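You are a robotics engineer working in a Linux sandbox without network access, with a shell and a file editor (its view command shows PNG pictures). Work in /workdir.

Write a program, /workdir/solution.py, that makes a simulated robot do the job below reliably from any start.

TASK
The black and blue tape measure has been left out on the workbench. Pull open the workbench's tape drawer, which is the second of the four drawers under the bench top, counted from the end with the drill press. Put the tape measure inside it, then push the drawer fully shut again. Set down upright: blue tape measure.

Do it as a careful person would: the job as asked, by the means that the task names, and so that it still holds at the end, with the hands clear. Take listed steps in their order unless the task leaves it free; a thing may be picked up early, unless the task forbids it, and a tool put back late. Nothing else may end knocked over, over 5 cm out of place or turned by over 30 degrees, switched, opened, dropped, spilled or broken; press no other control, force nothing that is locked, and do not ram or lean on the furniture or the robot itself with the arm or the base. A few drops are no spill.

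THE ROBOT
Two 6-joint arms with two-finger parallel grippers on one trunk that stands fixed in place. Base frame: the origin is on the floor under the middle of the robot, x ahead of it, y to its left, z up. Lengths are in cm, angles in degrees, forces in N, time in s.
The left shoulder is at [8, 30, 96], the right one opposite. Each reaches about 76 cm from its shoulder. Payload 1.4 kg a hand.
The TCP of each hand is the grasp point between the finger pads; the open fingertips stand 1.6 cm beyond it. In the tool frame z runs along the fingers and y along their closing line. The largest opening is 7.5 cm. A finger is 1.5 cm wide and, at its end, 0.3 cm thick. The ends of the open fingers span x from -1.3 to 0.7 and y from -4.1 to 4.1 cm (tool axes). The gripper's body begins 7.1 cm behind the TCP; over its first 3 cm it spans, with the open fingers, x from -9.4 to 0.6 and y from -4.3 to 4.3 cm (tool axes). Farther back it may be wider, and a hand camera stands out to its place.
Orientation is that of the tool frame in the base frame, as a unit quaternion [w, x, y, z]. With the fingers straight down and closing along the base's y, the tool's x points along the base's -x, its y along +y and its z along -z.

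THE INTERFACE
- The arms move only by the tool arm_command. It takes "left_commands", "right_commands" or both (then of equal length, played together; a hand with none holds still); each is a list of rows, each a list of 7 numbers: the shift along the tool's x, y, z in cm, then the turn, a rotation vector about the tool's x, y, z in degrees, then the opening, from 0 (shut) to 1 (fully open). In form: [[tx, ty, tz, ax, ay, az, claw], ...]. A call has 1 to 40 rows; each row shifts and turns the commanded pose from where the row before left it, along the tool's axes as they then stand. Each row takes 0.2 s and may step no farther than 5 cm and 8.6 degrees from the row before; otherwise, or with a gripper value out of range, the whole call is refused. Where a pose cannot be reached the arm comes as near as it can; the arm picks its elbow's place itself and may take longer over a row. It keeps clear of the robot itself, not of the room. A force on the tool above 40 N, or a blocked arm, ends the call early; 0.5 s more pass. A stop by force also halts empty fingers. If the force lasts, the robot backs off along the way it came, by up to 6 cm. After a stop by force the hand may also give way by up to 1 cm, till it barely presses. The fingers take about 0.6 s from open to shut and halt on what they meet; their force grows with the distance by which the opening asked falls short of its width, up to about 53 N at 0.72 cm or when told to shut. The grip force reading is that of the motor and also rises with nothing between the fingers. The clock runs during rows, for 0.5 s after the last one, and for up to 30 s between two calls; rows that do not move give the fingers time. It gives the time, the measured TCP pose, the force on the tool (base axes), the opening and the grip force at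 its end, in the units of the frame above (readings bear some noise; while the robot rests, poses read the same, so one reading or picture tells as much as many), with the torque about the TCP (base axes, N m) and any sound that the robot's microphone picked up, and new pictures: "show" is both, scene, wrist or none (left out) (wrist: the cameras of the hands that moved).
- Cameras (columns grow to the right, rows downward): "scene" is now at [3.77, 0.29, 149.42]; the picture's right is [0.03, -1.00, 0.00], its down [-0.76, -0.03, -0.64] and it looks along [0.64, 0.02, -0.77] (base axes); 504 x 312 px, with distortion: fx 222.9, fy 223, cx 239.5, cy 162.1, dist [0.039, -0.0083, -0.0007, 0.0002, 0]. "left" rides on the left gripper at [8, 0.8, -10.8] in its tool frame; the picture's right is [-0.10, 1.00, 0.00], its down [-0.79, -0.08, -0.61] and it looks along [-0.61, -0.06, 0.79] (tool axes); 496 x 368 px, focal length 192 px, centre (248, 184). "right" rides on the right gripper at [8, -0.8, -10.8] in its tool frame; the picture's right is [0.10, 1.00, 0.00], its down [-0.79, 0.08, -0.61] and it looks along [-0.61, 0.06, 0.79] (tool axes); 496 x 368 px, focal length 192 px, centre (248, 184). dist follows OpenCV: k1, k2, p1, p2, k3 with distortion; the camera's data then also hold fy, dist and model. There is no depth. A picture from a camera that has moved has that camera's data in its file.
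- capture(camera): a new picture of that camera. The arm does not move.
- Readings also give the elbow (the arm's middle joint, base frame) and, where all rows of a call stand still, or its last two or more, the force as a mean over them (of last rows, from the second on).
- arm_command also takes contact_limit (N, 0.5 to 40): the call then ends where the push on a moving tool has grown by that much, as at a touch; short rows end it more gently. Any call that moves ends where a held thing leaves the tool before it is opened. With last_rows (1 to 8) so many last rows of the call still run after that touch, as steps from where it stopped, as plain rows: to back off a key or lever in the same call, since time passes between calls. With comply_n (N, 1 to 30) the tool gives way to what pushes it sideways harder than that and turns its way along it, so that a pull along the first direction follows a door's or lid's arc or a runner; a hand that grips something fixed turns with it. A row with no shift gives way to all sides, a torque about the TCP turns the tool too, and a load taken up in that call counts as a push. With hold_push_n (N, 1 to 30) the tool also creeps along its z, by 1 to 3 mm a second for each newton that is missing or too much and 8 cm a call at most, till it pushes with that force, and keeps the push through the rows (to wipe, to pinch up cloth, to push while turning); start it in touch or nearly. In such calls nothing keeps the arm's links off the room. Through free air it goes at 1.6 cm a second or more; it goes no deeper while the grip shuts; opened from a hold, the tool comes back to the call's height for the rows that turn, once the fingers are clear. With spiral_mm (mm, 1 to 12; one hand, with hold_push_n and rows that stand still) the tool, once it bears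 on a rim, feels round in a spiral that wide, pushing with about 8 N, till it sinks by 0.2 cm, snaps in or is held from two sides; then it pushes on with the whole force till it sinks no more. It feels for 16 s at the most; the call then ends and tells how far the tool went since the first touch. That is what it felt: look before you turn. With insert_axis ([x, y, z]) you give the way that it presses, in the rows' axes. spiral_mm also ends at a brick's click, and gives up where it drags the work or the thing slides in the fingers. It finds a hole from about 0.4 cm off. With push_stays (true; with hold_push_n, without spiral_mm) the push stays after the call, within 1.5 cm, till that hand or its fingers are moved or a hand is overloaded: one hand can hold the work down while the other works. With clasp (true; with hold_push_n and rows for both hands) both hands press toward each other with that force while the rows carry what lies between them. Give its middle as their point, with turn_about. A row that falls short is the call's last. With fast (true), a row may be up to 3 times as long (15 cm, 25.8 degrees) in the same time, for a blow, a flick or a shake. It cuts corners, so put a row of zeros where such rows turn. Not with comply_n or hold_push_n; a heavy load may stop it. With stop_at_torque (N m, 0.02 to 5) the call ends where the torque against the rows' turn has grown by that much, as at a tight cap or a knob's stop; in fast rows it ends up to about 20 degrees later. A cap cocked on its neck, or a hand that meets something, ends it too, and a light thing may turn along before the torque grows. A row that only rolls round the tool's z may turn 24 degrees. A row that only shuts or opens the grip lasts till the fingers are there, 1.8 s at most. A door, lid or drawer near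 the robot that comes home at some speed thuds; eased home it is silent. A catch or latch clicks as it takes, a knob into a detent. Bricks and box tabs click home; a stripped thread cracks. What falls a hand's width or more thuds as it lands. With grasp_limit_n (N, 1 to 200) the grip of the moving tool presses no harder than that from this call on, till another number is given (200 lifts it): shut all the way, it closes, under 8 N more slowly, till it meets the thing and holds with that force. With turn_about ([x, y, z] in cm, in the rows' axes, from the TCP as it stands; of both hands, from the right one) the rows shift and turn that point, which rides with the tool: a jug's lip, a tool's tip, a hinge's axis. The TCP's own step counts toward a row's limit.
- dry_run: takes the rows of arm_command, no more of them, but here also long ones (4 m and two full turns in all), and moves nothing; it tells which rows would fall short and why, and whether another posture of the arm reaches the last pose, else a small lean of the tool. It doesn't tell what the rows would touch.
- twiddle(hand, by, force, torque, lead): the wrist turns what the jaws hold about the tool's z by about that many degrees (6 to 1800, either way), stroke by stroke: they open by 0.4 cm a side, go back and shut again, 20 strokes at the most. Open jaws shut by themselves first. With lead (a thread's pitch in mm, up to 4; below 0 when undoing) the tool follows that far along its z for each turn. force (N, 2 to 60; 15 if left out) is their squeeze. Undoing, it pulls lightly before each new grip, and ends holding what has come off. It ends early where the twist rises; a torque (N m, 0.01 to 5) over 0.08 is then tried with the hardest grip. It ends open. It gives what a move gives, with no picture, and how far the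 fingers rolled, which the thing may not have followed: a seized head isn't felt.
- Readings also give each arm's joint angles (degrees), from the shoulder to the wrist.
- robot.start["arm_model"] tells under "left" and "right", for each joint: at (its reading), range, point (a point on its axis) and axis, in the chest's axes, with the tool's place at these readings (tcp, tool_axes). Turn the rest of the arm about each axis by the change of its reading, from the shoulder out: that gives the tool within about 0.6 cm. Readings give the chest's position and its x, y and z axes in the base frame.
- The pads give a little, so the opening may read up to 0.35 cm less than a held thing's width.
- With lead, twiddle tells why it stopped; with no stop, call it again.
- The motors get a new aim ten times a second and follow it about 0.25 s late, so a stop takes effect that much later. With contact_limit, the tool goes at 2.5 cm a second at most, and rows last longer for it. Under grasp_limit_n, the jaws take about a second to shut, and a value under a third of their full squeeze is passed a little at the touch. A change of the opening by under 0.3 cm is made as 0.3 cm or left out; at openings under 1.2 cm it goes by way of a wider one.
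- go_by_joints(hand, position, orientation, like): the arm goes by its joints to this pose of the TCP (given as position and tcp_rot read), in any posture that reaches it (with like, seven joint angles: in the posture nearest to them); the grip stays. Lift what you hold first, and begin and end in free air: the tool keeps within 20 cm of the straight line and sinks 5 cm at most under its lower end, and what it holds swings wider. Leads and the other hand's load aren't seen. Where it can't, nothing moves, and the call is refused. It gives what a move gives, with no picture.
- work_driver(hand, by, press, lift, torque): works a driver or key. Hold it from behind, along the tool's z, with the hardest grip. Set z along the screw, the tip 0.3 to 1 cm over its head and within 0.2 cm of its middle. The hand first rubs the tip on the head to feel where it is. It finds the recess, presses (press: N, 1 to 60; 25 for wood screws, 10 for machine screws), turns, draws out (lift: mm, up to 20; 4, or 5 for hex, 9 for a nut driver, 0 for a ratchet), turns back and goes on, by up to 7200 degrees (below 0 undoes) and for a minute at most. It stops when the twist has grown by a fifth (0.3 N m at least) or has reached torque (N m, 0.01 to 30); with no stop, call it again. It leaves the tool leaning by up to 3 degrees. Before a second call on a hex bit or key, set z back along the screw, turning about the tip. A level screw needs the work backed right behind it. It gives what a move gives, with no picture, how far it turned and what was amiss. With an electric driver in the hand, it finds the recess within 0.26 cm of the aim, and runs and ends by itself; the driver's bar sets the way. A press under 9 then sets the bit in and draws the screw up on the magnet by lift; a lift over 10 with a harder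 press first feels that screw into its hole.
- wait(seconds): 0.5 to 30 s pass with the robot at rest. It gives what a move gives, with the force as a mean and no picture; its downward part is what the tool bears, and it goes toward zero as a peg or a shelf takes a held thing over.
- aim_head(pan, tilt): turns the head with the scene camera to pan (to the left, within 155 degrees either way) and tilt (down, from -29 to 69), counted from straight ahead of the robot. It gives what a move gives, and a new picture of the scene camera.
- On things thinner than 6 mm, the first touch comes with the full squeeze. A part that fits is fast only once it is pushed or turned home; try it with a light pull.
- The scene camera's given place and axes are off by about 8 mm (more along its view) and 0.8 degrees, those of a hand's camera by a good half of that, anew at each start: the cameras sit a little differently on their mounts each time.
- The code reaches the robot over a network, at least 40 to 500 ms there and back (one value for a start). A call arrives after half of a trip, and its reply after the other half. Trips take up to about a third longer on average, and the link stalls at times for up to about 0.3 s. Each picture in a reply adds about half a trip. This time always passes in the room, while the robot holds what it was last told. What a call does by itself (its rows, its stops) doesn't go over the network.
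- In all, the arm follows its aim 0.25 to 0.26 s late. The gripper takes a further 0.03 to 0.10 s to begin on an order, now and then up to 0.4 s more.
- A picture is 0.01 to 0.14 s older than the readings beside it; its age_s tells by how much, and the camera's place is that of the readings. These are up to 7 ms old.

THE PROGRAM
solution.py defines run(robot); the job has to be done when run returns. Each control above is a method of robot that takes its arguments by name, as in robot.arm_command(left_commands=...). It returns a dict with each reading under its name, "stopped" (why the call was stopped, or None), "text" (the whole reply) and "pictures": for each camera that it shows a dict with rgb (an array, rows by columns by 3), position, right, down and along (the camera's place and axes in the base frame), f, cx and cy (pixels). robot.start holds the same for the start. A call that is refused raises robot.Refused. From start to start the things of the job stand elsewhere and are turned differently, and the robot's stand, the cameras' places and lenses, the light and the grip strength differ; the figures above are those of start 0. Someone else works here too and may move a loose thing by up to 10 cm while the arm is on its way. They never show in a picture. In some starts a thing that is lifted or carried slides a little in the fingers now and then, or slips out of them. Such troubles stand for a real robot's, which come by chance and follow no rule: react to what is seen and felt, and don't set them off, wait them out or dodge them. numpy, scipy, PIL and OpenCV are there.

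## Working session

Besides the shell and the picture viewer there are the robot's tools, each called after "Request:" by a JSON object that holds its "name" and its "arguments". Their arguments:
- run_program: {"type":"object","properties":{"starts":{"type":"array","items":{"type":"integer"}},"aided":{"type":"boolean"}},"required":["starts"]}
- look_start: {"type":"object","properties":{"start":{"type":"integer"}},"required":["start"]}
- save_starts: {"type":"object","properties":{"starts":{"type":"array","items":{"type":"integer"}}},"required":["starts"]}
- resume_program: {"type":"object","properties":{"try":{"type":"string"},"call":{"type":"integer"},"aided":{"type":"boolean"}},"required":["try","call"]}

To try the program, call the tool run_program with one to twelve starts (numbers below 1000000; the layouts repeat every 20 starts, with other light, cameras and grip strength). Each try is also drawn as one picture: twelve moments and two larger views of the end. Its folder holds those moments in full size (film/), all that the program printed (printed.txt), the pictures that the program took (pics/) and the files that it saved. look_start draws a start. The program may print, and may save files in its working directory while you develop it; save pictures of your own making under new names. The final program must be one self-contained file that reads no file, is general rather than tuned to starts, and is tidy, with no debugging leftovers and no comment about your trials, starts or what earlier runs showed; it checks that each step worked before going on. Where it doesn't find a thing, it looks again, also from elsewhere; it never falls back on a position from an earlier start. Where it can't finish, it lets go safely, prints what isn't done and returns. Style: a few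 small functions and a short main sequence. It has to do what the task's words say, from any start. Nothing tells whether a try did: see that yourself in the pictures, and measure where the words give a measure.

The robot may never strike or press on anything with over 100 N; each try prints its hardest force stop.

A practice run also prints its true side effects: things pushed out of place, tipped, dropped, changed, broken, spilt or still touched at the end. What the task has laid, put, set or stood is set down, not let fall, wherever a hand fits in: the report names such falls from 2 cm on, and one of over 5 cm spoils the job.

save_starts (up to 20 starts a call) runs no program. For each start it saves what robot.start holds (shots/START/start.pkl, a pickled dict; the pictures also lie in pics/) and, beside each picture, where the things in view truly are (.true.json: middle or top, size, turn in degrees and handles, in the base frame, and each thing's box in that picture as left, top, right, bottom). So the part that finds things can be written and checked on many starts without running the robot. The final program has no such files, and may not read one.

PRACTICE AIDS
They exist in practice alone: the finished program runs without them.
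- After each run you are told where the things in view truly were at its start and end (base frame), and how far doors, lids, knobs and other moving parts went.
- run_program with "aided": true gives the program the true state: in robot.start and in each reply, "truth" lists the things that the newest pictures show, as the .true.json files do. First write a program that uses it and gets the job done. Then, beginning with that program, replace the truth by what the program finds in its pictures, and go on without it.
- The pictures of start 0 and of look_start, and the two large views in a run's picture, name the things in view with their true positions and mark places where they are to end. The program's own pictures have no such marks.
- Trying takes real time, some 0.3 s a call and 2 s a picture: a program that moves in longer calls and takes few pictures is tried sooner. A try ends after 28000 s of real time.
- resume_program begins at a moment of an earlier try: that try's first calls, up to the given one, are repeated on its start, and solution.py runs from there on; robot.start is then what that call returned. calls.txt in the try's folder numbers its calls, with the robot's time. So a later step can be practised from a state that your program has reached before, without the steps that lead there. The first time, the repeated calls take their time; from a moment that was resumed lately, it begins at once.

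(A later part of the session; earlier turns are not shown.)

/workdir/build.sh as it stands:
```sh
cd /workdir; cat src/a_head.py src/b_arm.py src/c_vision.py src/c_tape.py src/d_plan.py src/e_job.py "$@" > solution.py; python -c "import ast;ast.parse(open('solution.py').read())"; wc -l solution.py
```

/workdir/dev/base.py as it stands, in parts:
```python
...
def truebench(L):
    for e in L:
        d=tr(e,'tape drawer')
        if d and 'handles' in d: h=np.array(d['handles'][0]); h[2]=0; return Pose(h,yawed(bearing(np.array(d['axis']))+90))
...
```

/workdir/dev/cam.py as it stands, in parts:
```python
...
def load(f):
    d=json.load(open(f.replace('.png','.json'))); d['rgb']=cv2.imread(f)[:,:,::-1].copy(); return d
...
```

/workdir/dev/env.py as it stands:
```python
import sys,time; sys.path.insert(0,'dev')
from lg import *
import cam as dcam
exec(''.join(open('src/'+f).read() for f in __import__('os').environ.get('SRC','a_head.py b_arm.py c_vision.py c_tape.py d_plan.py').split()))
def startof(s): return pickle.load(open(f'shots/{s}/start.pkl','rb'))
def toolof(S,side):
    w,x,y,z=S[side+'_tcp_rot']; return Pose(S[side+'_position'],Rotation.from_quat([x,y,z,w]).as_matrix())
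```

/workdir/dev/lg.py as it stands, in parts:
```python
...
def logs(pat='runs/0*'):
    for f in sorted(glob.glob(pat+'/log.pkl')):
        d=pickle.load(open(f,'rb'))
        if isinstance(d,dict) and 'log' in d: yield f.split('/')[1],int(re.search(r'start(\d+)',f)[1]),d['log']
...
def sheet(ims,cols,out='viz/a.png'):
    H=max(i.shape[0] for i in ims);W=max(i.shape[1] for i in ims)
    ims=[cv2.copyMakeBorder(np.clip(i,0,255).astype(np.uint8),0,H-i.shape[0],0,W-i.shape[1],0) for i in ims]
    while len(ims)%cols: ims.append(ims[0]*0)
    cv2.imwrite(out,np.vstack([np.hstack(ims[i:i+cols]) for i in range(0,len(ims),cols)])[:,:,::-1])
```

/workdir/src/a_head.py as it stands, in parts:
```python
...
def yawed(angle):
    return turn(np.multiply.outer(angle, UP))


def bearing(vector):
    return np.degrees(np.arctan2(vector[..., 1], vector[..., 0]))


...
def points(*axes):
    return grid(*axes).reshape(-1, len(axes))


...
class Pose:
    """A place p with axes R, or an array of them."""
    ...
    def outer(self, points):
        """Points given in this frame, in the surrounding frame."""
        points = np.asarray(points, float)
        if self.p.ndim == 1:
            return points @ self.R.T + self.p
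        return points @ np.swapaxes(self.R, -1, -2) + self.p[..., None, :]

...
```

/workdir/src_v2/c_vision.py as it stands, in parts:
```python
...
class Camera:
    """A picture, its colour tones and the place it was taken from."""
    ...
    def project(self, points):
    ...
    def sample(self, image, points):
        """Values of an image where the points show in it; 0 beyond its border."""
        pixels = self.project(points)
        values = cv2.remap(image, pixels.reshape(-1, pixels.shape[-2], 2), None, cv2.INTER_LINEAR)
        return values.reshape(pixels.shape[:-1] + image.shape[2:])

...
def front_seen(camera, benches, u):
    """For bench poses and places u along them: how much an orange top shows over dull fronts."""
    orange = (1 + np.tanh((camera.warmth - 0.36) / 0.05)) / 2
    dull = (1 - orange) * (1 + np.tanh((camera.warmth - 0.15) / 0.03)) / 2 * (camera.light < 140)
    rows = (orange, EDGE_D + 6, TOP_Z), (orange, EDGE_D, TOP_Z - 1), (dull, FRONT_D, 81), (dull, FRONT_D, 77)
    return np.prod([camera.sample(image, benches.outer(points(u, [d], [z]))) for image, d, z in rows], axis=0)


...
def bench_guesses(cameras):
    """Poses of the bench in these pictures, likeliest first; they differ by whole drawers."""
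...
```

Request:
{"name": "run_program", "arguments": {"starts": [21,22,23,24,25,26,27,28,30,31,33,34]}}

```text
start 21: the program ran to its end; ended at 150 s after 79 calls; force stops 0; side effects: none; picture: runs/020_start21/film.png
truly, at the start (base frame, cm): tape drawer middle [75.4, -27.0, 77.7], slid to 0.0 (shut 0.0, open 33.0); tape measure middle [55.5, -26.6, 93.3], turned -154.0 degrees; pine block middle [44.9, -40.7, 91.9], turned -135.0 degrees; pine block middle [49.9, -45.6, 91.9], turned -135.0 degrees; pine block middle [54.8, -50.6, 91.9], turned -135.0 degrees; rag drawer middle [41.8, -60.6, 77.7], slid to 0.0 (shut 0.0, open 33.0)
truly, at the end (base frame, cm): tape drawer middle [75.4, -27.0, 77.7], slid to 0.03 (shut 0.0, open 33.0); chuck guard middle [39.6, -65.1, 117.5], turned to 100.0 degrees (shut 0.0, open 100.0); pine block middle [44.9, -40.7, 91.9], turned -135.0 degrees; pine block middle [49.9, -45.6, 91.9], turned -135.0 degrees; pine block middle [54.8, -50.6, 91.9], turned -135.0 degrees; drill switch middle [38.3, -72.3, 128.4], turned to -0.0 degrees (shut 0.0, open 50.0); drill chuck middle [42.8, -76.7, 116.1], turned to 0.0 degrees (shut 0.0, open 360.0); drill quill middle [42.8, -76.7, 120.9], slid to -0.0 (shut 0.0, open 5.5); rag drawer middle [41.8, -60.6, 77.7], slid to 0.0 (shut 0.0, open 33.0); drill speed dial middle [51.7, -76.3, 129.0], turned to 0.0 degrees (shut 0.0, open 120.0)
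truly, parts that move: tape drawer slides from 0 (shut) to 330 (open) mm: 0 at the start, 0 to 288.9 on the way, 0.3 at the end; rag drawer slides from 0 (shut) to 330 (open) mm: 0 at the start, 0 to 0 on the way, 0 at the end; chuck guard turns from 0 (shut) to 100 (open) degrees: 100 at the start, 100 to 100 on the way, 100 at the end; drill switch turns from 0 (shut) to 50 (open) degrees: -0 at the start, -0 to -0 on the way, -0 at the end; drill quill slides from 0 (shut) to 55 (open) mm: -0 at the start, -0 to -0 on the way, -0 at the end; drill speed dial turns from 0 (shut) to 120 (open) degrees: 0 at the start, 0 to 0 on the way, 0 at the end; drill chuck turns from 0 (shut) to 360 (open) degrees: 0 at the start, 0 to 0 on the way, 0 at the end; ultrasonic bath timer knob turns from 0 (shut) to 270 (open) degrees: 0 at the start, 0 to 0 on the way, 0 at the end
S [53.4,-26.8,93.3] +z y-152 b[14.3,7.7,93.3]
P right 16.5 tilt24 goal [44.5,-14.4,78.7] +z y134 b[12.,-7.4,78.7]
F 1.99 [55.1,-26.5,92.5] +z y-150
T 1.95 [0.,-0.1,0.2]
T 1.89 [0.2,-0.,-0.]
grip 3.20
down [45.2,-14.4,78.6]
S [43.9,-14.,78.8] +z y135 b[12.2,-8.1,78.7]
Done: the tape measure stands in the shut drawer.

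start 22: the program ran to its end; ended at 157 s after 75 calls; force stops 0; side effects: none; picture: runs/020_start22/film.png
truly, at the start (base frame, cm): tape drawer middle [75.4, -27.0, 77.7], slid to 0.0 (shut 0.0, open 33.0); tape measure middle [49.9, -30.3, 93.3], turned 23.0 degrees; pine block middle [44.9, -40.7, 91.9], turned -135.0 degrees; pine block middle [49.9, -45.6, 91.9], turned -135.0 degrees; pine block middle [54.8, -50.6, 91.9], turned -135.0 degrees; rag drawer middle [41.8, -60.6, 77.7], slid to 0.0 (shut 0.0, open 33.0)
truly, at the end (base frame, cm): tape drawer middle [75.4, -27.0, 77.7], slid to 0.03 (shut 0.0, open 33.0); pine block middle [44.9, -40.7, 91.9], turned -135.0 degrees; chuck guard middle [39.6, -65.1, 117.5], turned to 100.0 degrees (shut 0.0, open 100.0); pine block middle [49.9, -45.6, 91.9], turned -135.0 degrees; pine block middle [54.8, -50.6, 91.9], turned -135.0 degrees; rag drawer middle [41.8, -60.6, 77.7], slid to 0.0 (shut 0.0, open 33.0); drill chuck middle [42.8, -76.7, 116.1], turned to 0.0 degrees (shut 0.0, open 360.0); drill quill middle [42.8, -76.7, 120.9], slid to -0.0 (shut 0.0, open 5.5)
truly, parts that move: tape drawer slides from 0 (shut) to 330 (open) mm: 0 at the start, 0 to 289.2 on the way, 0.3 at the end; rag drawer slides from 0 (shut) to 330 (open) mm: 0 at the start, 0 to 0 on the way, 0 at the end; chuck guard turns from 0 (shut) to 100 (open) degrees: 100 at the start, 100 to 100 on the way, 100 at the end; drill chuck turns from 0 (shut) to 360 (open) degrees: 0 at the start, 0 to 0 on the way, 0 at the end; drill quill slides from 0 (shut) to 55 (open) mm: -0 at the start, -0 to -0 on the way, -0 at the end; drill switch turns from 0 (shut) to 50 (open) degrees: -0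 at the start, -0 to -0 on the way, -0 at the end; ultrasonic bath timer knob turns from 0 (shut) to 270 (open) degrees: 0 at the start, 0 to 0 on the way, 0 at the end; ultrasonic bath power button slides from 0 (shut) to 2 (open) mm: -0 at the start, -0 to -0 on the way, -0 at the end
S [49.7,-30.9,93.3] +z y25 b[20.3,7.,93.3]
P right 17.0 tilt12 goal [45.5,-14.9,78.8] +z y45 b[12.,-7.3,78.8]
F 1.86 [49.7,-30.7,95.2] +z y27
T 1.80 [-0.,0.,0.2]
T 1.78 [-0.1,0.1,-0.3]
grip 3.19
down [46.,-14.7,80.7]
S [46.,-15.1,78.8] +z y47 b[11.7,-6.8,78.8]
Done: the tape measure stands in the shut drawer.

start 23: the program ran to its end; ended at 149 s after 76 calls; force stops 0; side effects: none; picture: runs/020_start23/film.png
truly, at the start (base frame, cm): tape drawer middle [68.4, -27.0, 77.7], slid to 0.0 (shut 0.0, open 33.0); tape measure middle [52.7, -26.5, 93.3], turned 176.0 degrees; pine block middle [37.8, -40.7, 91.9], turned -135.0 degrees; pine block middle [42.8, -45.6, 91.9], turned -135.0 degrees; pine block middle [47.7, -50.6, 91.9], turned -135.0 degrees; rag drawer middle [34.8, -60.6, 77.7], slid to 0.0 (shut 0.0, open 33.0)
truly, at the end (base frame, cm): tape drawer middle [68.4, -27.0, 77.7], slid to -0.0 (shut 0.0, open 33.0); pine block middle [37.8, -40.7, 91.9], turned -135.0 degrees; chuck guard middle [32.6, -65.1, 117.5], turned to 100.0 degrees (shut 0.0, open 100.0); pine block middle [42.8, -45.6, 91.9], turned -135.0 degrees; pine block middle [47.7, -50.6, 91.9], turned -135.0 degrees; drill chuck middle [35.7, -76.7, 116.1], turned to 0.0 degrees (shut 0.0, open 360.0); drill quill middle [35.7, -76.7, 120.9], slid to -0.0 (shut 0.0, open 5.5); rag drawer middle [34.8, -60.6, 77.7], slid to 0.0 (shut 0.0, open 33.0); drill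 speed dial middle [44.6, -76.3, 129.0], turned to -0.0 degrees (shut 0.0, open 120.0)
truly, parts that move: tape drawer slides from 0 (shut) to 330 (open) mm: 0 at the start, 0 to 268.8 on the way, -0 at the end; rag drawer slides from 0 (shut) to 330 (open) mm: 0 at the start, 0 to 0 on the way, 0 at the end; chuck guard turns from 0 (shut) to 100 (open) degrees: 100 at the start, 100 to 100 on the way, 100 at the end; drill chuck turns from 0 (shut) to 360 (open) degrees: 0 at the start, 0 to 0 on the way, 0 at the end; drill quill slides from 0 (shut) to 55 (open) mm: -0 at the start, -0 to -0 on the way, -0 at the end; drill speed dial turns from 0 (shut) to 120 (open) degrees: -0 at the start, -0 to -0 on the way, -0 at the end; drill switch turns from 0 (shut) to 50 (open) degrees: -0 at the start, -0 to -0 on the way, -0 at the end; ultrasonic bath timer knob turns from 0 (shut) to 270 (open) degrees: 0 at the start, 0 to 0 on the way, 0 at the end
S [53.,-26.5,93.3] +z y179 b[10.6,11.4,93.3]
P right 16.4 tilt16 goal [37.,-12.9,78.8] +z y166 b[12.,-9.6,78.8]
F 1.93 [51.8,-26.4,92.4] +z y178
T 1.92 [0.,-0.2,0.5]
T 1.93 [0.2,-0.,0.]
grip 3.19
down [37.7,-12.6,78.9]
S [37.2,-11.8,78.8] +z y174 b[11.1,-10.2,78.8]
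Done: the tape measure stands in the shut drawer.

start 24: the program ran to its end; ended at 154 s after 77 calls; force stops 0; side effects: none; picture: runs/020_start24/film.png
truly, at the start (base frame, cm): tape drawer middle [77.4, 4.3, 77.7], slid to 0.0 (shut 0.0, open 33.0); tape measure middle [64.4, -7.9, 93.3], turned -138.0 degrees; pine block middle [65.5, -27.0, 91.9], turned -90.0 degrees; sanding block middle [63.1, 43.0, 91.5], turned -180.0 degrees; pine block middle [72.5, -27.0, 91.9], turned -90.0 degrees; pine block middle [79.5, -27.0, 91.9], turned -90.0 degrees; rag drawer middle [77.4, -43.2, 77.7], slid to 0.0 (shut 0.0, open 33.0); rechargeable battery middle [65.5, 62.0, 90.7], turned -180.0 degrees
truly, at the end (base frame, cm): tape drawer middle [77.4, 4.3, 77.7], slid to -0.0 (shut 0.0, open 33.0); sanding block middle [63.1, 43.0, 91.5], turned -180.0 degrees
truly, parts that move: tape drawer slides from 0 (shut) to 330 (open) mm: 0 at the start, 0 to 256.4 on the way, -0 at the end; rag drawer slides from 0 (shut) to 330 (open) mm: 0 at the start, 0 to 0 on the way, 0 at the end; ultrasonic bath timer knob turns from 0 (shut) to 270 (open) degrees: 0 at the start, 0 to 0 on the way, 0 at the end; ultrasonic bath power button slides from 0 (shut) to 2 (open) mm: -0 at the start, -0 to -0 on the way, -0 at the end
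S [64.3,-7.3,93.3] +z y-138 b[12.1,9.,93.3]
P right 11.2 tilt48 goal [51.4,-5.2,78.7] +z y-150 b[10.,-3.9,78.7]
F 1.81 [65.1,-6.6,94.4] +z y-130
T 1.85 [-0.9,-1.3,0.5]
T 1.86 [-0.2,0.1,-0.1]
grip 3.18
down [52.5,-4.6,83.]
S [52.7,-4.5,78.8] +z y-153 b[9.4,-2.5,78.7]
Done: the tape measure stands in the shut drawer.

start 25: the program ran to its end; ended at 170 s after 79 calls; force stops 0; side effects: none; picture: runs/020_start25/film.png
truly, at the start (base frame, cm): tape drawer middle [75.4, -27.0, 77.7], slid to 0.0 (shut 0.0, open 33.0); tape measure middle [52.4, -30.9, 93.3], turned 26.0 degrees; pine block middle [44.9, -40.7, 91.9], turned -135.0 degrees; pine block middle [49.9, -45.6, 91.9], turned -135.0 degrees; pine block middle [54.8, -50.6, 91.9], turned -135.0 degrees; rag drawer middle [41.8, -60.6, 77.7], slid to 0.0 (shut 0.0, open 33.0)
truly, at the end (base frame, cm): tape drawer middle [75.4, -27.0, 77.7], slid to -0.0 (shut 0.0, open 33.0); pine block middle [44.9, -40.7, 91.9], turned -135.0 degrees; chuck guard middle [39.6, -65.1, 117.5], turned to 100.0 degrees (shut 0.0, open 100.0); pine block middle [49.9, -45.6, 91.9], turned -135.0 degrees; pine block middle [54.8, -50.6, 91.9], turned -135.0 degrees; drill chuck middle [42.8, -76.7, 116.1], turned to 0.0 degrees (shut 0.0, open 360.0); rag drawer middle [41.8, -60.6, 77.7], slid to 0.0 (shut 0.0, open 33.0); drill quill middle [42.8, -76.7, 120.9], slid to -0.0 (shut 0.0, open 5.5)
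truly, parts that move: tape drawer slides from 0 (shut) to 330 (open) mm: 0 at the start, 0 to 288.7 on the way, -0 at the end; rag drawer slides from 0 (shut) to 330 (open) mm: 0 at the start, 0 to 0 on the way, 0 at the end; chuck guard turns from 0 (shut) to 100 (open) degrees: 100 at the start, 100 to 100 on the way, 100 at the end; drill quill slides from 0 (shut) to 55 (open) mm: -0 at the start, -0 to -0 on the way, -0 at the end; drill switch turns from 0 (shut) to 50 (open) degrees: -0 at the start, -0 to -0 on the way, -0 at the end; drill chuck turns from 0 (shut) to 360 (open) degrees: 0 at the start, 0 to 0 on the way, 0 at the end; ultrasonic bath timer knob turns from 0 (shut) to 270 (open) degrees: 0 at the start, 0 to 0 on the way, 0 at the end; ultrasonic bath power button slides from 0 (shut) to 2 (open) mm: -0 at the start, -0 to -0 on the way, -0 at the end
S [51.8,-29.2,93.3] +z y20 b[18.,8.1,93.3]
P right 16.5 tilt12 goal [45.4,-14.,78.7] +z y44 b[12.,-7.2,78.7]
F 1.96 [51.7,-30.6,93.3] +z y26
T 1.80 [0.1,-0.2,-0.]
T 1.81 [0.4,0.,-0.3]
grip 3.17
down [45.5,-14.2,79.5]
S [46.,-12.7,78.8] +z y45 b[10.6,-7.8,78.7]
Done: the tape measure stands in the shut drawer.

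start 26: the program ran to its end; ended at 22 s after 11 calls; force stops 0; side effects: none; picture: runs/020_start26/film.png
truly, at the start (base frame, cm): tape drawer middle [75.4, -19.9, 77.7], slid to 0.0 (shut 0.0, open 33.0); tape measure middle [51.0, -20.2, 93.3], turned -54.0 degrees; pine block middle [44.9, -33.6, 91.9], turned -135.0 degrees; pine block middle [49.9, -38.5, 91.9], turned -135.0 degrees; pine block middle [54.8, -43.5, 91.9], turned -135.0 degrees; rag drawer middle [41.8, -53.5, 77.7], slid to 0.0 (shut 0.0, open 33.0); chuck guard middle [39.6, -58.0, 117.5], turned to 100.0 degrees (shut 0.0, open 100.0)
truly, at the end (base frame, cm): tape drawer middle [75.4, -19.9, 77.7], slid to 0.0 (shut 0.0, open 33.0); tape measure middle [51.0, -20.2, 93.3], turned -54.0 degrees; pine block middle [44.9, -33.6, 91.9], turned -135.0 degrees; pine block middle [49.9, -38.5, 91.9], turned -135.0 degrees; pine block middle [54.8, -43.5, 91.9], turned -135.0 degrees; drill chuck middle [42.8, -69.7, 116.1], turned to 0.0 degrees (shut 0.0, open 360.0); drill quill middle [42.8, -69.7, 120.9], slid to -0.0 (shut 0.0, open 5.5); rag drawer middle [41.8, -53.5, 77.7], slid to 0.0 (shut 0.0, open 33.0)
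truly, parts that move: tape drawer slides from 0 (shut) to 330 (open) mm: 0 at the start, 0 to 0 on the way, 0 at the end; rag drawer slides from 0 (shut) to 330 (open) mm: 0 at the start, 0 to 0 on the way, 0 at the end; chuck guard turns from 0 (shut) to 100 (open) degrees: 100 at the start, 100 to 100 on the way, 100 at the end; drill chuck turns from 0 (shut) to 360 (open) degrees: 0 at the start, 0 to 0 on the way, 0 at the end; drill quill slides from 0 (shut) to 55 (open) mm: -0 at the start, -0 to -0 on the way, -0 at the end; drill switch turns from 0 (shut) to 50 (open) degrees: -0 at the start, -0 to -0 on the way, -0 at the end; drill speed dial turns from 0 (shut) to 120 (open) degrees: -0 at the start, -0 to -0 on the way, -0 at the end
Stopped, because the tape drawer was not found.
Not done: open the tape drawer, put the tape measure in, shut the drawer, stand the tape measure upright.

start 27: the program ran to its end; ended at 154 s after 80 calls; force stops 0; side effects: none; picture: runs/020_start27/film.png
truly, at the start (base frame, cm): tape drawer middle [71.9, -23.5, 77.7], slid to 0.0 (shut 0.0, open 33.0); tape measure middle [54.9, -22.9, 93.3], turned -12.0 degrees; pine block middle [41.4, -37.1, 91.9], turned -135.0 degrees; pine block middle [46.3, -42.1, 91.9], turned -135.0 degrees; pine block middle [51.3, -47.0, 91.9], turned -135.0 degrees; rag drawer middle [38.3, -57.0, 77.7], slid to 0.0 (shut 0.0, open 33.0)
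truly, at the end (base frame, cm): tape drawer middle [71.9, -23.5, 77.7], slid to -0.0 (shut 0.0, open 33.0); pine block middle [41.4, -37.1, 91.9], turned -135.0 degrees; chuck guard middle [36.1, -61.5, 117.5], turned to 100.0 degrees (shut 0.0, open 100.0); pine block middle [46.3, -42.1, 91.9], turned -135.0 degrees; pine block middle [51.3, -47.0, 91.9], turned -135.0 degrees; drill chuck middle [39.2, -73.2, 116.1], turned to 0.0 degrees (shut 0.0, open 360.0); rag drawer middle [38.3, -57.0, 77.7], slid to 0.0 (shut 0.0, open 33.0); drill quill middle [39.2, -73.2, 120.9], slid to -0.0 (shut 0.0, open 5.5)
truly, parts that move: tape drawer slides from 0 (shut) to 330 (open) mm: 0 at the start, 0 to 284.8 on the way, -0 at the end; rag drawer slides from 0 (shut) to 330 (open) mm: 0 at the start, 0 to 0 on the way, 0 at the end; chuck guard turns from 0 (shut) to 100 (open) degrees: 100 at the start, 100 to 100 on the way, 100 at the end; drill chuck turns from 0 (shut) to 360 (open) degrees: 0 at the start, 0 to 0 on the way, 0 at the end; drill quill slides from 0 (shut) to 55 (open) mm: -0 at the start, -0 to -0 on the way, -0 at the end; drill switch turns from 0 (shut) to 50 (open) degrees: -0 at the start, -0 to -0 on the way, -0 at the end; ultrasonic bath timer knob turns from 0 (shut) to 270 (open) degrees: 0 at the start, 0 to 0 on the way, 0 at the end; ultrasonic bath power button slides from 0 (shut) to 2 (open) mm: -0 at the start, -0 to -0 on the way, -0 at the end
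S [55.2,-23.7,93.3] +z y-9 b[11.5,10.3,93.3]
P right 16.7 tilt24 goal [42.3,-11.6,78.8] +z y-45 b[12.,-7.4,78.8]
F 1.73 [56.3,-22.3,94.7] +z y-12
T 1.89 [-0.5,0.1,0.3]
T 1.95 [-0.4,-0.4,-0.2]
grip 3.16
down [42.7,-11.5,82.5]
S [42.6,-14.2,78.8] +z y-43 b[13.6,-5.3,78.8]
Done: the tape measure stands in the shut drawer.

start 28: the program ran to its end; ended at 146 s after 79 calls; force stops 0; side effects: none; picture: runs/020_start28/film.png
truly, at the start (base frame, cm): tape drawer middle [71.9, -23.5, 77.7], slid to 0.0 (shut 0.0, open 33.0); tape measure middle [50.4, -27.4, 93.3], turned 136.0 degrees; pine block middle [41.4, -37.1, 91.9], turned -135.0 degrees; pine block middle [46.3, -42.1, 91.9], turned -135.0 degrees; pine block middle [51.3, -47.0, 91.9], turned -135.0 degrees; rag drawer middle [38.3, -57.0, 77.7], slid to 0.0 (shut 0.0, open 33.0)
truly, at the end (base frame, cm): tape drawer middle [71.9, -23.5, 77.7], slid to -0.0 (shut 0.0, open 33.0); pine block middle [41.4, -37.1, 91.9], turned -135.0 degrees; pine block middle [46.3, -42.1, 91.9], turned -135.0 degrees; pine block middle [51.3, -47.0, 91.9], turned -135.0 degrees; drill quill middle [39.2, -73.2, 120.9], slid to -0.0 (shut 0.0, open 5.5); rag drawer middle [38.3, -57.0, 77.7], slid to 0.0 (shut 0.0, open 33.0)
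truly, parts that move: tape drawer slides from 0 (shut) to 330 (open) mm: 0 at the start, 0 to 288.5 on the way, -0 at the end; rag drawer slides from 0 (shut) to 330 (open) mm: 0 at the start, 0 to 0 on the way, 0 at the end; chuck guard turns from 0 (shut) to 100 (open) degrees: 100 at the start, 100 to 100 on the way, 100 at the end; drill chuck turns from 0 (shut) to 360 (open) degrees: 0 at the start, 0 to 0 on the way, 0 at the end; drill quill slides from 0 (shut) to 55 (open) mm: -0 at the start, -0 to -0 on the way, -0 at the end; drill speed dial turns from 0 (shut) to 120 (open) degrees: 0 at the start, 0 to 0 on the way, 0 at the end; drill switch turns from 0 (shut) to 50 (open) degrees: -0 at the start, -0 to -0 on the way, -0 at the end; ultrasonic bath timer knob turns from 0 (shut) to 270 (open) degrees: 0 at the start, 0 to 0 on the way, 0 at the end
S [49.9,-27.,93.3] +z y137 b[18.1,9.3,93.3]
P right 16.8 tilt24 goal [42.3,-10.7,78.8] +z y135 b[12.,-7.7,78.8]
F 2.06 [51.,-27.4,92.7] +z y137
T 2.07 [-0.4,0.1,0.4]
T 1.99 [-0.1,-0.1,0.]
grip 3.17
down [42.5,-10.7,79.4]
S [42.2,-10.6,78.8] +z y139 b[12.,-7.8,78.8]
Done: the tape measure stands in the shut drawer.

start 30: the program ran to its end; ended at 157 s after 78 calls; force stops 0; side effects: none; picture: runs/020_start30/film.png
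truly, at the start (base frame, cm): tape drawer middle [71.9, -23.5, 77.7], slid to 0.0 (shut 0.0, open 33.0); tape measure middle [52.7, -25.5, 93.3], turned -71.0 degrees; pine block middle [41.4, -37.1, 91.9], turned -135.0 degrees; pine block middle [46.3, -42.1, 91.9], turned -135.0 degrees; pine block middle [51.3, -47.0, 91.9], turned -135.0 degrees; rag drawer middle [38.3, -57.0, 77.7], slid to 0.0 (shut 0.0, open 33.0)
truly, at the end (base frame, cm): tape drawer middle [71.9, -23.5, 77.7], slid to -0.0 (shut 0.0, open 33.0); chuck guard middle [36.1, -61.5, 117.5], turned to 100.0 degrees (shut 0.0, open 100.0); pine block middle [41.4, -37.1, 91.9], turned -135.0 degrees; pine block middle [46.3, -42.1, 91.9], turned -135.0 degrees; pine block middle [51.3, -47.0, 91.9], turned -135.0 degrees; drill chuck middle [39.2, -73.2, 116.1], turned to 0.0 degrees (shut 0.0, open 360.0); drill quill middle [39.2, -73.2, 120.9], slid to -0.0 (shut 0.0, open 5.5); rag drawer middle [38.3, -57.0, 77.7], slid to 0.0 (shut 0.0, open 33.0)
truly, parts that move: tape drawer slides from 0 (shut) to 330 (open) mm: 0 at the start, 0 to 286.9 on the way, -0 at the end; rag drawer slides from 0 (shut) to 330 (open) mm: 0 at the start, 0 to 0 on the way, 0 at the end; chuck guard turns from 0 (shut) to 100 (open) degrees: 100 at the start, 100 to 100 on the way, 100 at the end; drill chuck turns from 0 (shut) to 360 (open) degrees: 0 at the start, 0 to 0 on the way, 0 at the end; drill quill slides from 0 (shut) to 55 (open) mm: -0 at the start, -0 to -0 on the way, -0 at the end; drill switch turns from 0 (shut) to 50 (open) degrees: -0 at the start, -0 to -0 on the way, -0 at the end; drill speed dial turns from 0 (shut) to 120 (open) degrees: 0 at the start, 0 to 0 on the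 way, 0 at the end; ultrasonic bath timer knob turns from 0 (shut) to 270 (open) degrees: 0 at the start, 0 to 0 on the way, 0 at the end
S [51.2,-25.8,93.3] +z y-70 b[15.2,10.,93.3]
P right 16.2 tilt24 goal [41.,-10.9,78.8] +z y-45 b[12.,-7.7,78.8]
F 1.99 [52.9,-24.8,94.7] +z y-69
T 1.98 [-0.3,0.3,-0.1]
T 2.03 [0.,-0.3,-0.4]
grip 3.22
down [41.3,-11.,79.8]
S [40.9,-13.2,78.8] +z y-47 b[13.7,-6.2,78.8]
Done: the tape measure stands in the shut drawer.

start 31: the program ran to its end; ended at 147 s after 75 calls; force stops 0; side effects: none; picture: runs/020_start31/film.png
truly, at the start (base frame, cm): tape drawer middle [75.4, -19.9, 77.7], slid to 0.0 (shut 0.0, open 33.0); tape measure middle [53.5, -24.3, 93.3], turned -59.0 degrees; pine block middle [44.9, -33.6, 91.9], turned -135.0 degrees; pine block middle [49.9, -38.5, 91.9], turned -135.0 degrees; pine block middle [54.8, -43.5, 91.9], turned -135.0 degrees; rag drawer middle [41.8, -53.5, 77.7], slid to 0.0 (shut 0.0, open 33.0)
truly, at the end (base frame, cm): tape drawer middle [75.4, -19.9, 77.7], slid to 0.01 (shut 0.0, open 33.0); chuck guard middle [39.6, -58.0, 117.5], turned to 100.0 degrees (shut 0.0, open 100.0); pine block middle [44.9, -33.6, 91.9], turned -135.0 degrees; pine block middle [49.9, -38.5, 91.9], turned -135.0 degrees; pine block middle [54.8, -43.5, 91.9], turned -135.0 degrees; rag drawer middle [41.8, -53.5, 77.7], slid to 0.0 (shut 0.0, open 33.0)
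truly, parts that move: tape drawer slides from 0 (shut) to 330 (open) mm: 0 at the start, 0 to 287.4 on the way, 0.1 at the end; rag drawer slides from 0 (shut) to 330 (open) mm: 0 at the start, 0 to 0 on the way, 0 at the end; chuck guard turns from 0 (shut) to 100 (open) degrees: 100 at the start, 100 to 100 on the way, 100 at the end; drill switch turns from 0 (shut) to 50 (open) degrees: -0 at the start, -0 to -0 on the way, -0 at the end; ultrasonic bath timer knob turns from 0 (shut) to 270 (open) degrees: 0 at the start, 0 to 0 on the way, 0 at the end; drill chuck turns from 0 (shut) to 360 (open) degrees: 0 at the start, 0 to 0 on the way, 0 at the end
S [53.8,-25.2,93.3] +z y-60 b[18.9,10.5,93.3]
P right 16.3 tilt24 goal [45.9,-7.6,78.7] +z y-45 b[12.,-7.5,78.7]
F 1.99 [53.6,-23.8,94.] +z y-57
T 2.05 [-0.3,0.2,0.1]
T 2.06 [0.1,-0.4,-0.5]
grip 3.22
down [46.7,-7.3,79.5]
S [47.2,-8.6,78.8] +z y-48 b[11.8,-5.9,78.7]
Done: the tape measure stands in the shut drawer.

start 33: the program ran to its end; ended at 160 s after 82 calls; force stops 0; side effects: none; picture: runs/020_start33/film.png
truly, at the start (base frame, cm): tape drawer middle [73.0, 29.5, 77.7], slid to 0.0 (shut 0.0, open 33.0); tape measure middle [69.0, 12.6, 93.3], turned 124.0 degrees; sanding block middle [41.7, 46.7, 91.5], turned -135.0 degrees; wrench drawer middle [39.4, 63.1, 77.7], slid to 0.0 (shut 0.0, open 33.0)
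truly, at the end (base frame, cm): tape drawer middle [73.0, 29.5, 77.7], slid to -0.0 (shut 0.0, open 33.0); tape measure middle [81.5, 19.6, 78.7], turned 120.0 degrees; sanding block middle [41.7, 46.7, 91.5], turned -135.0 degrees; rechargeable battery middle [23.7, 61.9, 90.7], turned -135.0 degrees; rechargeable battery middle [19.4, 66.1, 90.7], turned -135.0 degrees; wrench drawer middle [39.4, 63.1, 77.7], slid to 0.0 (shut 0.0, open 33.0); battery charger middle [30.4, 79.9, 93.2], turned -45.0 degrees
truly, parts that move: tape drawer slides from 0 (shut) to 330 (open) mm: 0 at the start, 0 to 287 on the way, -0 at the end; wrench drawer slides from 0 (shut) to 330 (open) mm: 0 at the start, 0 to 0 on the way, 0 at the end; charger switch turns from 0 (shut) to 50 (open) degrees: -0 at the start, -0 to -0 on the way, -0 at the end; ultrasonic bath timer knob turns from 0 (shut) to 270 (open) degrees: 0 at the start, 0 to 0 on the way, 0 at the end; ultrasonic bath power button slides from 0 (shut) to 2 (open) mm: -0 at the start, -0 to -0 on the way, -0 at the end; rag drawer slides from 0 (shut) to 330 (open) mm: 0 at the start, 0 to 0 on the way, 0 at the end
S [68.4,12.9,93.3] +z y125 b[8.8,7.4,93.3]
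P left 13.1 tilt53 goal [60.2,0.3,78.7] +z y120 b[12.,-7.3,78.7]
F 1.88 [69.3,12.6,92.1] +z y124
T 1.65 [0.,0.3,0.4]
T 1.70 [-0.1,-0.1,0.1]
grip 3.17
down [61.2,-0.2,79.]
S [60.6,-0.2,78.8] +z y122 b[12.6,-7.3,78.7]
Done: the tape measure stands in the shut drawer.

start 34: the program ran to its end; ended at 144 s after 80 calls; force stops 0; side effects: none; picture: runs/020_start34/film.png
truly, at the start (base frame, cm): tape drawer middle [71.9, -23.5, 77.7], slid to 0.0 (shut 0.0, open 33.0); tape measure middle [57.3, -14.2, 93.3], turned 0.0 degrees; pine block middle [41.4, -37.1, 91.9], turned -135.0 degrees; pine block middle [46.3, -42.1, 91.9], turned -135.0 degrees; pine block middle [51.3, -47.0, 91.9], turned -135.0 degrees; rag drawer middle [38.3, -57.0, 77.7], slid to 0.0 (shut 0.0, open 33.0)
truly, at the end (base frame, cm): tape drawer middle [71.9, -23.5, 77.7], slid to 0.0 (shut 0.0, open 33.0); chuck guard middle [36.1, -61.5, 117.5], turned to 100.0 degrees (shut 0.0, open 100.0); pine block middle [41.4, -37.1, 91.9], turned -135.0 degrees; pine block middle [46.3, -42.1, 91.9], turned -135.0 degrees; pine block middle [51.3, -47.0, 91.9], turned -135.0 degrees; rag drawer middle [38.3, -57.0, 77.7], slid to 0.0 (shut 0.0, open 33.0)
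truly, parts that move: tape drawer slides from 0 (shut) to 330 (open) mm: 0 at the start, 0 to 288.5 on the way, 0 at the end; rag drawer slides from 0 (shut) to 330 (open) mm: 0 at the start, 0 to 0 on the way, 0 at the end; chuck guard turns from 0 (shut) to 100 (open) degrees: 100 at the start, 100 to 100 on the way, 100 at the end; drill switch turns from 0 (shut) to 50 (open) degrees: -0 at the start, -0 to -0 on the way, -0 at the end; ultrasonic bath timer knob turns from 0 (shut) to 270 (open) degrees: 0 at the start, 0 to 0 on the way, 0 at the end; ultrasonic bath power button slides from 0 (shut) to 2 (open) mm: -0 at the start, -0 to -0 on the way, -0 at the end
S [57.3,-13.8,93.3] +z y4 b[3.6,5.9,93.3]
P right 16.0 tilt32 goal [43.1,-11.6,78.8] +z y-45 b[12.,-5.7,78.8]
F 1.95 [57.,-14.5,92.9] +z y2
T 1.89 [0.1,-0.1,0.1]
T 1.92 [0.2,0.,-0.1]
grip 3.19
down [43.6,-11.4,81.]
S [43.4,-10.4,78.8] +z y-43 b[10.9,-6.4,78.8]
Done: the tape measure stands in the shut drawer.
```

```bash
cd /workdir && cat dev/lg.py | head -60; cat > dev/t30.py <<'EOF'
exec(open('dev/base.py').read())
L=pickle.load(open(sys.argv[1]+'/log.pkl','rb'))['log']
H=[e for e in L if e['tag']=='head'][:3]
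ims=[]
for e in H:
    c=Camera(e['pic']); ims.append(e['pic']['rgb'])
for e in H:
    c=Camera(e['pic']); ims.append(cv2.applyColorMap(np.uint8(np.clip(c.warmth/0.6,0,1)*255),cv2.COLORMAP_JET)[...,::-1])
    print(np.percentile(c.warmth,[10,30,50,70,90]).round(2),np.percentile(c.light,[10,30,50,70,90]).round())
sheet(ims,3)
EOF
python dev/t30.py runs/020_start26
```

```text
import pickle,glob,sys,numpy as np,cv2,re
np.set_printoptions(suppress=True,precision=2,linewidth=170)
def logs(pat='runs/0*'):
    for f in sorted(glob.glob(pat+'/log.pkl')):
        d=pickle.load(open(f,'rb'))
        if isinstance(d,dict) and 'log' in d: yield f.split('/')[1],int(re.search(r'start(\d+)',f)[1]),d['log']
def tr(e,name):
    return next((t for t in e.get('truth') or [] if t['name']==name),None)
def sheet(ims,cols,out='viz/a.png'):
    H=max(i.shape[0] for i in ims);W=max(i.shape[1] for i in ims)
    ims=[cv2.copyMakeBorder(np.clip(i,0,255).astype(np.uint8),0,H-i.shape[0],0,W-i.shape[1],0) for i in ims]
    while len(ims)%cols: ims.append(ims[0]*0)
    cv2.imwrite(out,np.vstack([np.hstack(ims[i:i+cols]) for i in range(0,len(ims),cols)])[:,:,::-1])
[-0.02  0.04  0.16  0.38  0.44] [ 55.  94. 125. 144. 169.]
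[0.04 0.07 0.18 0.38 0.43] [ 59.  95. 125. 153. 201.]
[-0.05  0.04  0.08  0.18  0.4 ] [ 67. 106. 134. 175. 223.]
```

View /workdir/viz/a.png

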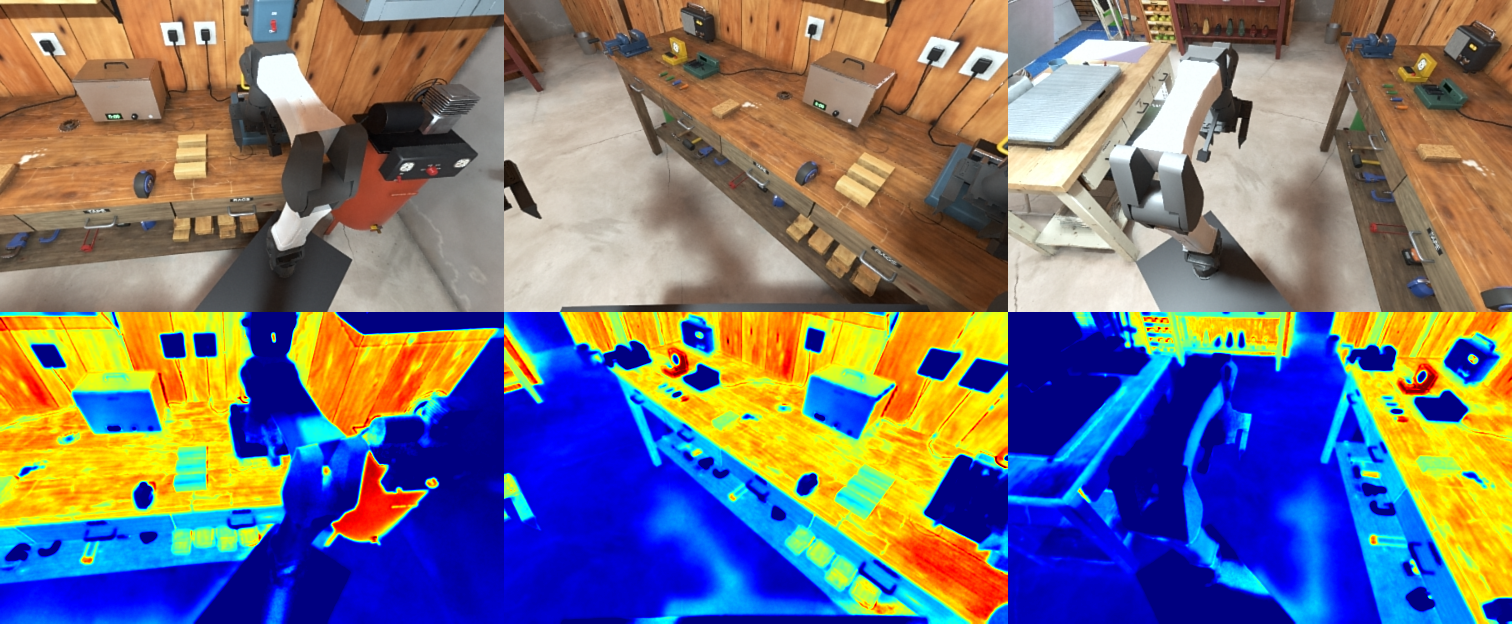

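Request:
{"name": "save_starts", "arguments": {"starts": [100,101,102,103,104,105,106,107,108,109,110,111,112,113,114,115,116,117,118,119]}}

```text
shots/100: start.pkl, pics/000_scene.true.json, pics/000_right.true.json, pics/000_left.true.json
shots/101: start.pkl, pics/000_scene.true.json, pics/000_right.true.json, pics/000_left.true.json
shots/102: start.pkl, pics/000_scene.true.json, pics/000_right.true.json, pics/000_left.true.json
shots/103: start.pkl, pics/000_scene.true.json, pics/000_right.true.json, pics/000_left.true.json
shots/104: start.pkl, pics/000_scene.true.json, pics/000_right.true.json, pics/000_left.true.json
shots/105: start.pkl, pics/000_scene.true.json, pics/000_right.true.json, pics/000_left.true.json
shots/106: start.pkl, pics/000_scene.true.json, pics/000_right.true.json, pics/000_left.true.json
shots/107: start.pkl, pics/000_scene.true.json, pics/000_right.true.json, pics/000_left.true.json
shots/108: start.pkl, pics/000_scene.true.json, pics/000_right.true.json, pics/000_left.true.json
shots/109: start.pkl, pics/000_scene.true.json, pics/000_right.true.json, pics/000_left.true.json
shots/110: start.pkl, pics/000_scene.true.json, pics/000_right.true.json, pics/000_left.true.json
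shots/111: start.pkl, pics/000_scene.true.json, pics/000_right.true.json, pics/000_left.true.json
shots/112: start.pkl, pics/000_scene.true.json, pics/000_right.true.json, pics/000_left.true.json
shots/113: start.pkl, pics/000_scene.true.json, pics/000_right.true.json, pics/000_left.true.json
shots/114: start.pkl, pics/000_scene.true.json, pics/000_right.true.json, pics/000_left.true.json
shots/115: start.pkl, pics/000_scene.true.json, pics/000_right.true.json, pics/000_left.true.json
shots/116: start.pkl, pics/000_scene.true.json, pics/000_right.true.json, pics/000_left.true.json
shots/117: start.pkl, pics/000_scene.true.json, pics/000_right.true.json, pics/000_left.true.json
shots/118: start.pkl, pics/000_scene.true.json, pics/000_right.true.json, pics/000_left.true.json
shots/119: start.pkl, pics/000_scene.true.json, pics/000_right.true.json, pics/000_left.true.json
```

Request:
{"name": "save_starts", "arguments": {"starts": [120,121,122,123,124,125,126,127,128,129,130,131,132,133,134,135,136,137,138,26]}}

```text
shots/120: start.pkl, pics/000_scene.true.json, pics/000_right.true.json, pics/000_left.true.json
shots/121: start.pkl, pics/000_scene.true.json, pics/000_right.true.json, pics/000_left.true.json
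shots/122: start.pkl, pics/000_scene.true.json, pics/000_right.true.json, pics/000_left.true.json
shots/123: start.pkl, pics/000_scene.true.json, pics/000_right.true.json, pics/000_left.true.json
shots/124: start.pkl, pics/000_scene.true.json, pics/000_right.true.json, pics/000_left.true.json
shots/125: start.pkl, pics/000_scene.true.json, pics/000_right.true.json, pics/000_left.true.json
shots/126: start.pkl, pics/000_scene.true.json, pics/000_right.true.json, pics/000_left.true.json
shots/127: start.pkl, pics/000_scene.true.json, pics/000_right.true.json, pics/000_left.true.json
shots/128: start.pkl, pics/000_scene.true.json, pics/000_right.true.json, pics/000_left.true.json
shots/129: start.pkl, pics/000_scene.true.json, pics/000_right.true.json, pics/000_left.true.json
shots/130: start.pkl, pics/000_scene.true.json, pics/000_right.true.json, pics/000_left.true.json
shots/131: start.pkl, pics/000_scene.true.json, pics/000_right.true.json, pics/000_left.true.json
shots/132: start.pkl, pics/000_scene.true.json, pics/000_right.true.json, pics/000_left.true.json
shots/133: start.pkl, pics/000_scene.true.json, pics/000_right.true.json, pics/000_left.true.json
shots/134: start.pkl, pics/000_scene.true.json, pics/000_right.true.json, pics/000_left.true.json
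shots/135: start.pkl, pics/000_scene.true.json, pics/000_right.true.json, pics/000_left.true.json
shots/136: start.pkl, pics/000_scene.true.json, pics/000_right.true.json, pics/000_left.true.json
shots/137: start.pkl, pics/000_scene.true.json, pics/000_right.true.json, pics/000_left.true.json
shots/138: start.pkl, pics/000_scene.true.json, pics/000_right.true.json, pics/000_left.true.json
shots/26: start.pkl, pics/000_scene.true.json, pics/000_right.true.json, pics/000_left.true.json
```

```bash
cd /workdir && cat > dev/t31.py <<'EOF'
exec(open('dev/base.py').read())
import os,json
def bench_of(s):
    t=json.load(open(f'shots/{s}/pics/000_scene.true.json')); t=t if isinstance(t,list) else t.get('things',t)
    d=next((x for x in t if x['name']=='tape drawer'),None)
    if d and 'handles' in d: h=np.array(d['handles'][0]); h[2]=0; return Pose(h,yawed(bearing(np.array(d['axis']))+90))
if __name__=='__main__':
  rows=[]
  for s in sorted(map(int,os.listdir('shots'))):
    S=startof(s); c=Camera(S['pictures']['scene']); B=bench_of(s)
    if B is None: continue
    def m(im,d,z):
        P=B.outer(points(np.arange(-110,20,2),[d],[z])); px=c.project(P); ok=(px>3).all(1)&(px<[500,308]).all(1); return np.median(c.sample(im,P)[ok])
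    w=c.warmth; hs=[]
    for k in('scene','left','right'):
        h=Camera(S['pictures'][k]); g=(np.abs(h.warmth-.04)<.12)&(h.light>70)&(h.light<230); hs+=[np.median(h.warmth[g])]
    rows.append([s,m(w,9,90),m(w,3.2,89),m(w,3.5,81),m(w,3.5,77),m(c.light,9,90),m(c.light,3.5,80),np.median(w[w>.28]),np.percentile(w,90),*hs])
  R=np.array(rows); print(len(R)); print('top edge f81 f77 Ltop Lfront medwood p90 grey(s,l,r)')
  print(np.percentile(R[:,1:],[0,5,50,95,100],axis=0))
  print(R[np.argsort(R[:,1])][[0,1,2,3,-4,-3,-2,-1]]); print(np.corrcoef(R[:,1:].T)[[0,2,8]])
  print('top-med',np.percentile(R[:,1]-R[:,7],[0,50,100]),'front-med',np.percentile(R[:,3]-R[:,7],[0,50,100]),'top-grey',np.percentile(R[:,1]-R[:,9],[0,50,100]),'front-grey',np.percentile(R[:,3]-R[:,9],[0,50,100]))
EOF
python dev/t31.py
```

```text
60
top edge f81 f77 Ltop Lfront medwood p90 grey(s,l,r)
[[  0.33   0.22   0.19   0.18  72.03  53.81   0.4    0.43   0.05   0.07   0.1 ]
 [  0.41   0.39   0.21   0.2   76.94  65.53   0.43   0.45   0.09   0.09   0.1 ]
 [  0.45   0.45   0.26   0.25  93.4   82.55   0.47   0.5    0.13   0.14   0.13]
 [  0.49   0.49   0.31   0.29 111.35 102.87   0.49   0.53   0.14   0.15   0.15]
 [  0.51   0.51   0.41   0.32 121.25 109.32   0.5    0.56   0.15   0.16   0.15]]
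[[113.     0.33   0.48   0.24   0.25  91.21  88.35   0.5    0.53   0.13   0.13   0.14]
 [ 26.     0.39   0.39   0.19   0.18 111.15 102.61   0.4    0.43   0.05   0.11   0.12]
 [101.     0.4    0.41   0.21   0.2  109.27 100.35   0.42   0.45   0.08   0.07   0.1 ]
 [115.     0.42   0.42   0.24   0.24  85.    83.52   0.44   0.48   0.12   0.13   0.14]
 [127.     0.49   0.47   0.29   0.26  78.51  65.6    0.49   0.52   0.09   0.15   0.13]
 [136.     0.49   0.49   0.3    0.3   75.62  67.75   0.48   0.51   0.09   0.15   0.12]
 [135.     0.49   0.5    0.31   0.3  105.35  96.26   0.5    0.56   0.1    0.11   0.11]
 [130.     0.51   0.51   0.41   0.32 100.3   97.33   0.49   0.53   0.11   0.13   0.15]]
[[ 1.    0.37  0.67  0.62 -0.09 -0.14  0.6   0.49  0.14  0.37  0.09]
 [ 0.67  0.56  1.    0.77 -0.1   0.04  0.63  0.58  0.13  0.26  0.15]
 [ 0.14 -0.01  0.13  0.12 -0.27 -0.15  0.37  0.35  1.    0.29  0.35]]
top-med [-0.16 -0.01  0.02] front-med [-0.26 -0.21 -0.07] top-grey [0.21 0.33 0.41] front-grey [0.08 0.13 0.31]
```

```bash
cd /workdir && python - <<'EOF'
def sub(path, old, new):
    s=open(path).read(); assert s.count(old)==1,(path,old,s.count(old)); open(path,'w').write(s.replace(old,new))
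sub('src/c_vision.py','''    orange = (1 + np.tanh((camera.warmth - 0.36) / 0.05)) / 2
    dull = (1 - orange) * (1 + np.tanh((camera.warmth - 0.15) / 0.03)) / 2 * (camera.light < 140)
''','''    wood = camera.warmth >= min(0.28, camera.warmth.max())      # bench top and wall set the scale of the tones
    warmth, light = (tone / np.median(tone[wood]) for tone in (camera.warmth, camera.light))
    orange = (1 + np.tanh((warmth - 0.76) / 0.1)) / 2
    dull = (1 - orange) * (1 + np.tanh((warmth - 0.31) / 0.06)) / 2 * (light < 1.5)
''')
EOF
cat > dev/t32.py <<'EOF'
exec(open('dev/base.py').read())
from multiprocessing import Pool
def cast(pic,k,g=1):
    p=dict(pic); p['rgb']=np.clip(pic['rgb']*np.array([1+k,1,1-k])*g,0,255); return p
def one(a):
    n,s,L=a; H=[e for e in L if e['tag']=='head'][:3]
    B=truebench(pickle.load(open(glob.glob('runs/0[01][09]_start%d/log.pkl'%(s%20))[0],'rb'))['log']) if glob.glob('runs/0[01][09]_start%d/log.pkl'%(s%20)) else None
    out=[]
    for k,g in((0,1),(-.05,1.1),(.06,.8)):
        C=[Camera(cast(e['pic'],k,g)) for e in H]; G=bench_guesses(C)
        if not G: out.append('none'); continue
        ln=np.max([front_seen(c,G[0][None],np.arange(-120,121,4)) for c in C],axis=0).sum()
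        out.append('%.0f:%s'%(ln,(G[0].p-B.p)[:2].round(1) if B else G[0].p[:2].round(1)))
    return n+' '+' '.join(out)
for r in Pool(8).map(one,list(logs('runs/020*'))): print(r)
EOF
nproc; python dev/t32.py
```

```text
2
020_start21 33:[ 59.6 -10.8] 26:[ 25.3 -43.7] 31:[ 59.6 -10.8]
020_start22 32:[ 0.5 -0.3] 26:[ 0.5 -0.3] 35:[ 0.5 -0.3]
020_start23 36:[-0.1  0.2] 34:[-0.1  0.2] 34:[-0.1  0.2]
020_start24 32:[-0.7 -0.4] 32:[-0.7 -0.4] 29:[-0.7 -0.4]
020_start25 30:[0.9 0.4] 22:[-34.7 -33. ] 22:[ 0.  -0.6]
020_start26 25:[-0.1  0.2] 16:[-0.1  0.2] 30:[-0.1  0.2]
020_start27 34:[-0.4  1.5] 34:[-0.2  1.3] 30:[-0.2  1.3]
020_start28 32:[-0.5  0.8] 31:[-0.5  0.8] 30:[-0.5  0.8]
020_start30 32:[55.6 -6.9] 31:[55.6 -6.9] 31:[55.6 -6.9]
020_start31 36:[2. 0.] 35:[2. 0.] 34:[2. 0.]
020_start33 29:[-0.9  0.4] 30:[-0.9  0.4] 26:[-1.2  0.2]
020_start34 35:[-0.3 -0.3] 35:[-0.3 -0.3] 32:[-0.3 -0.3]
```

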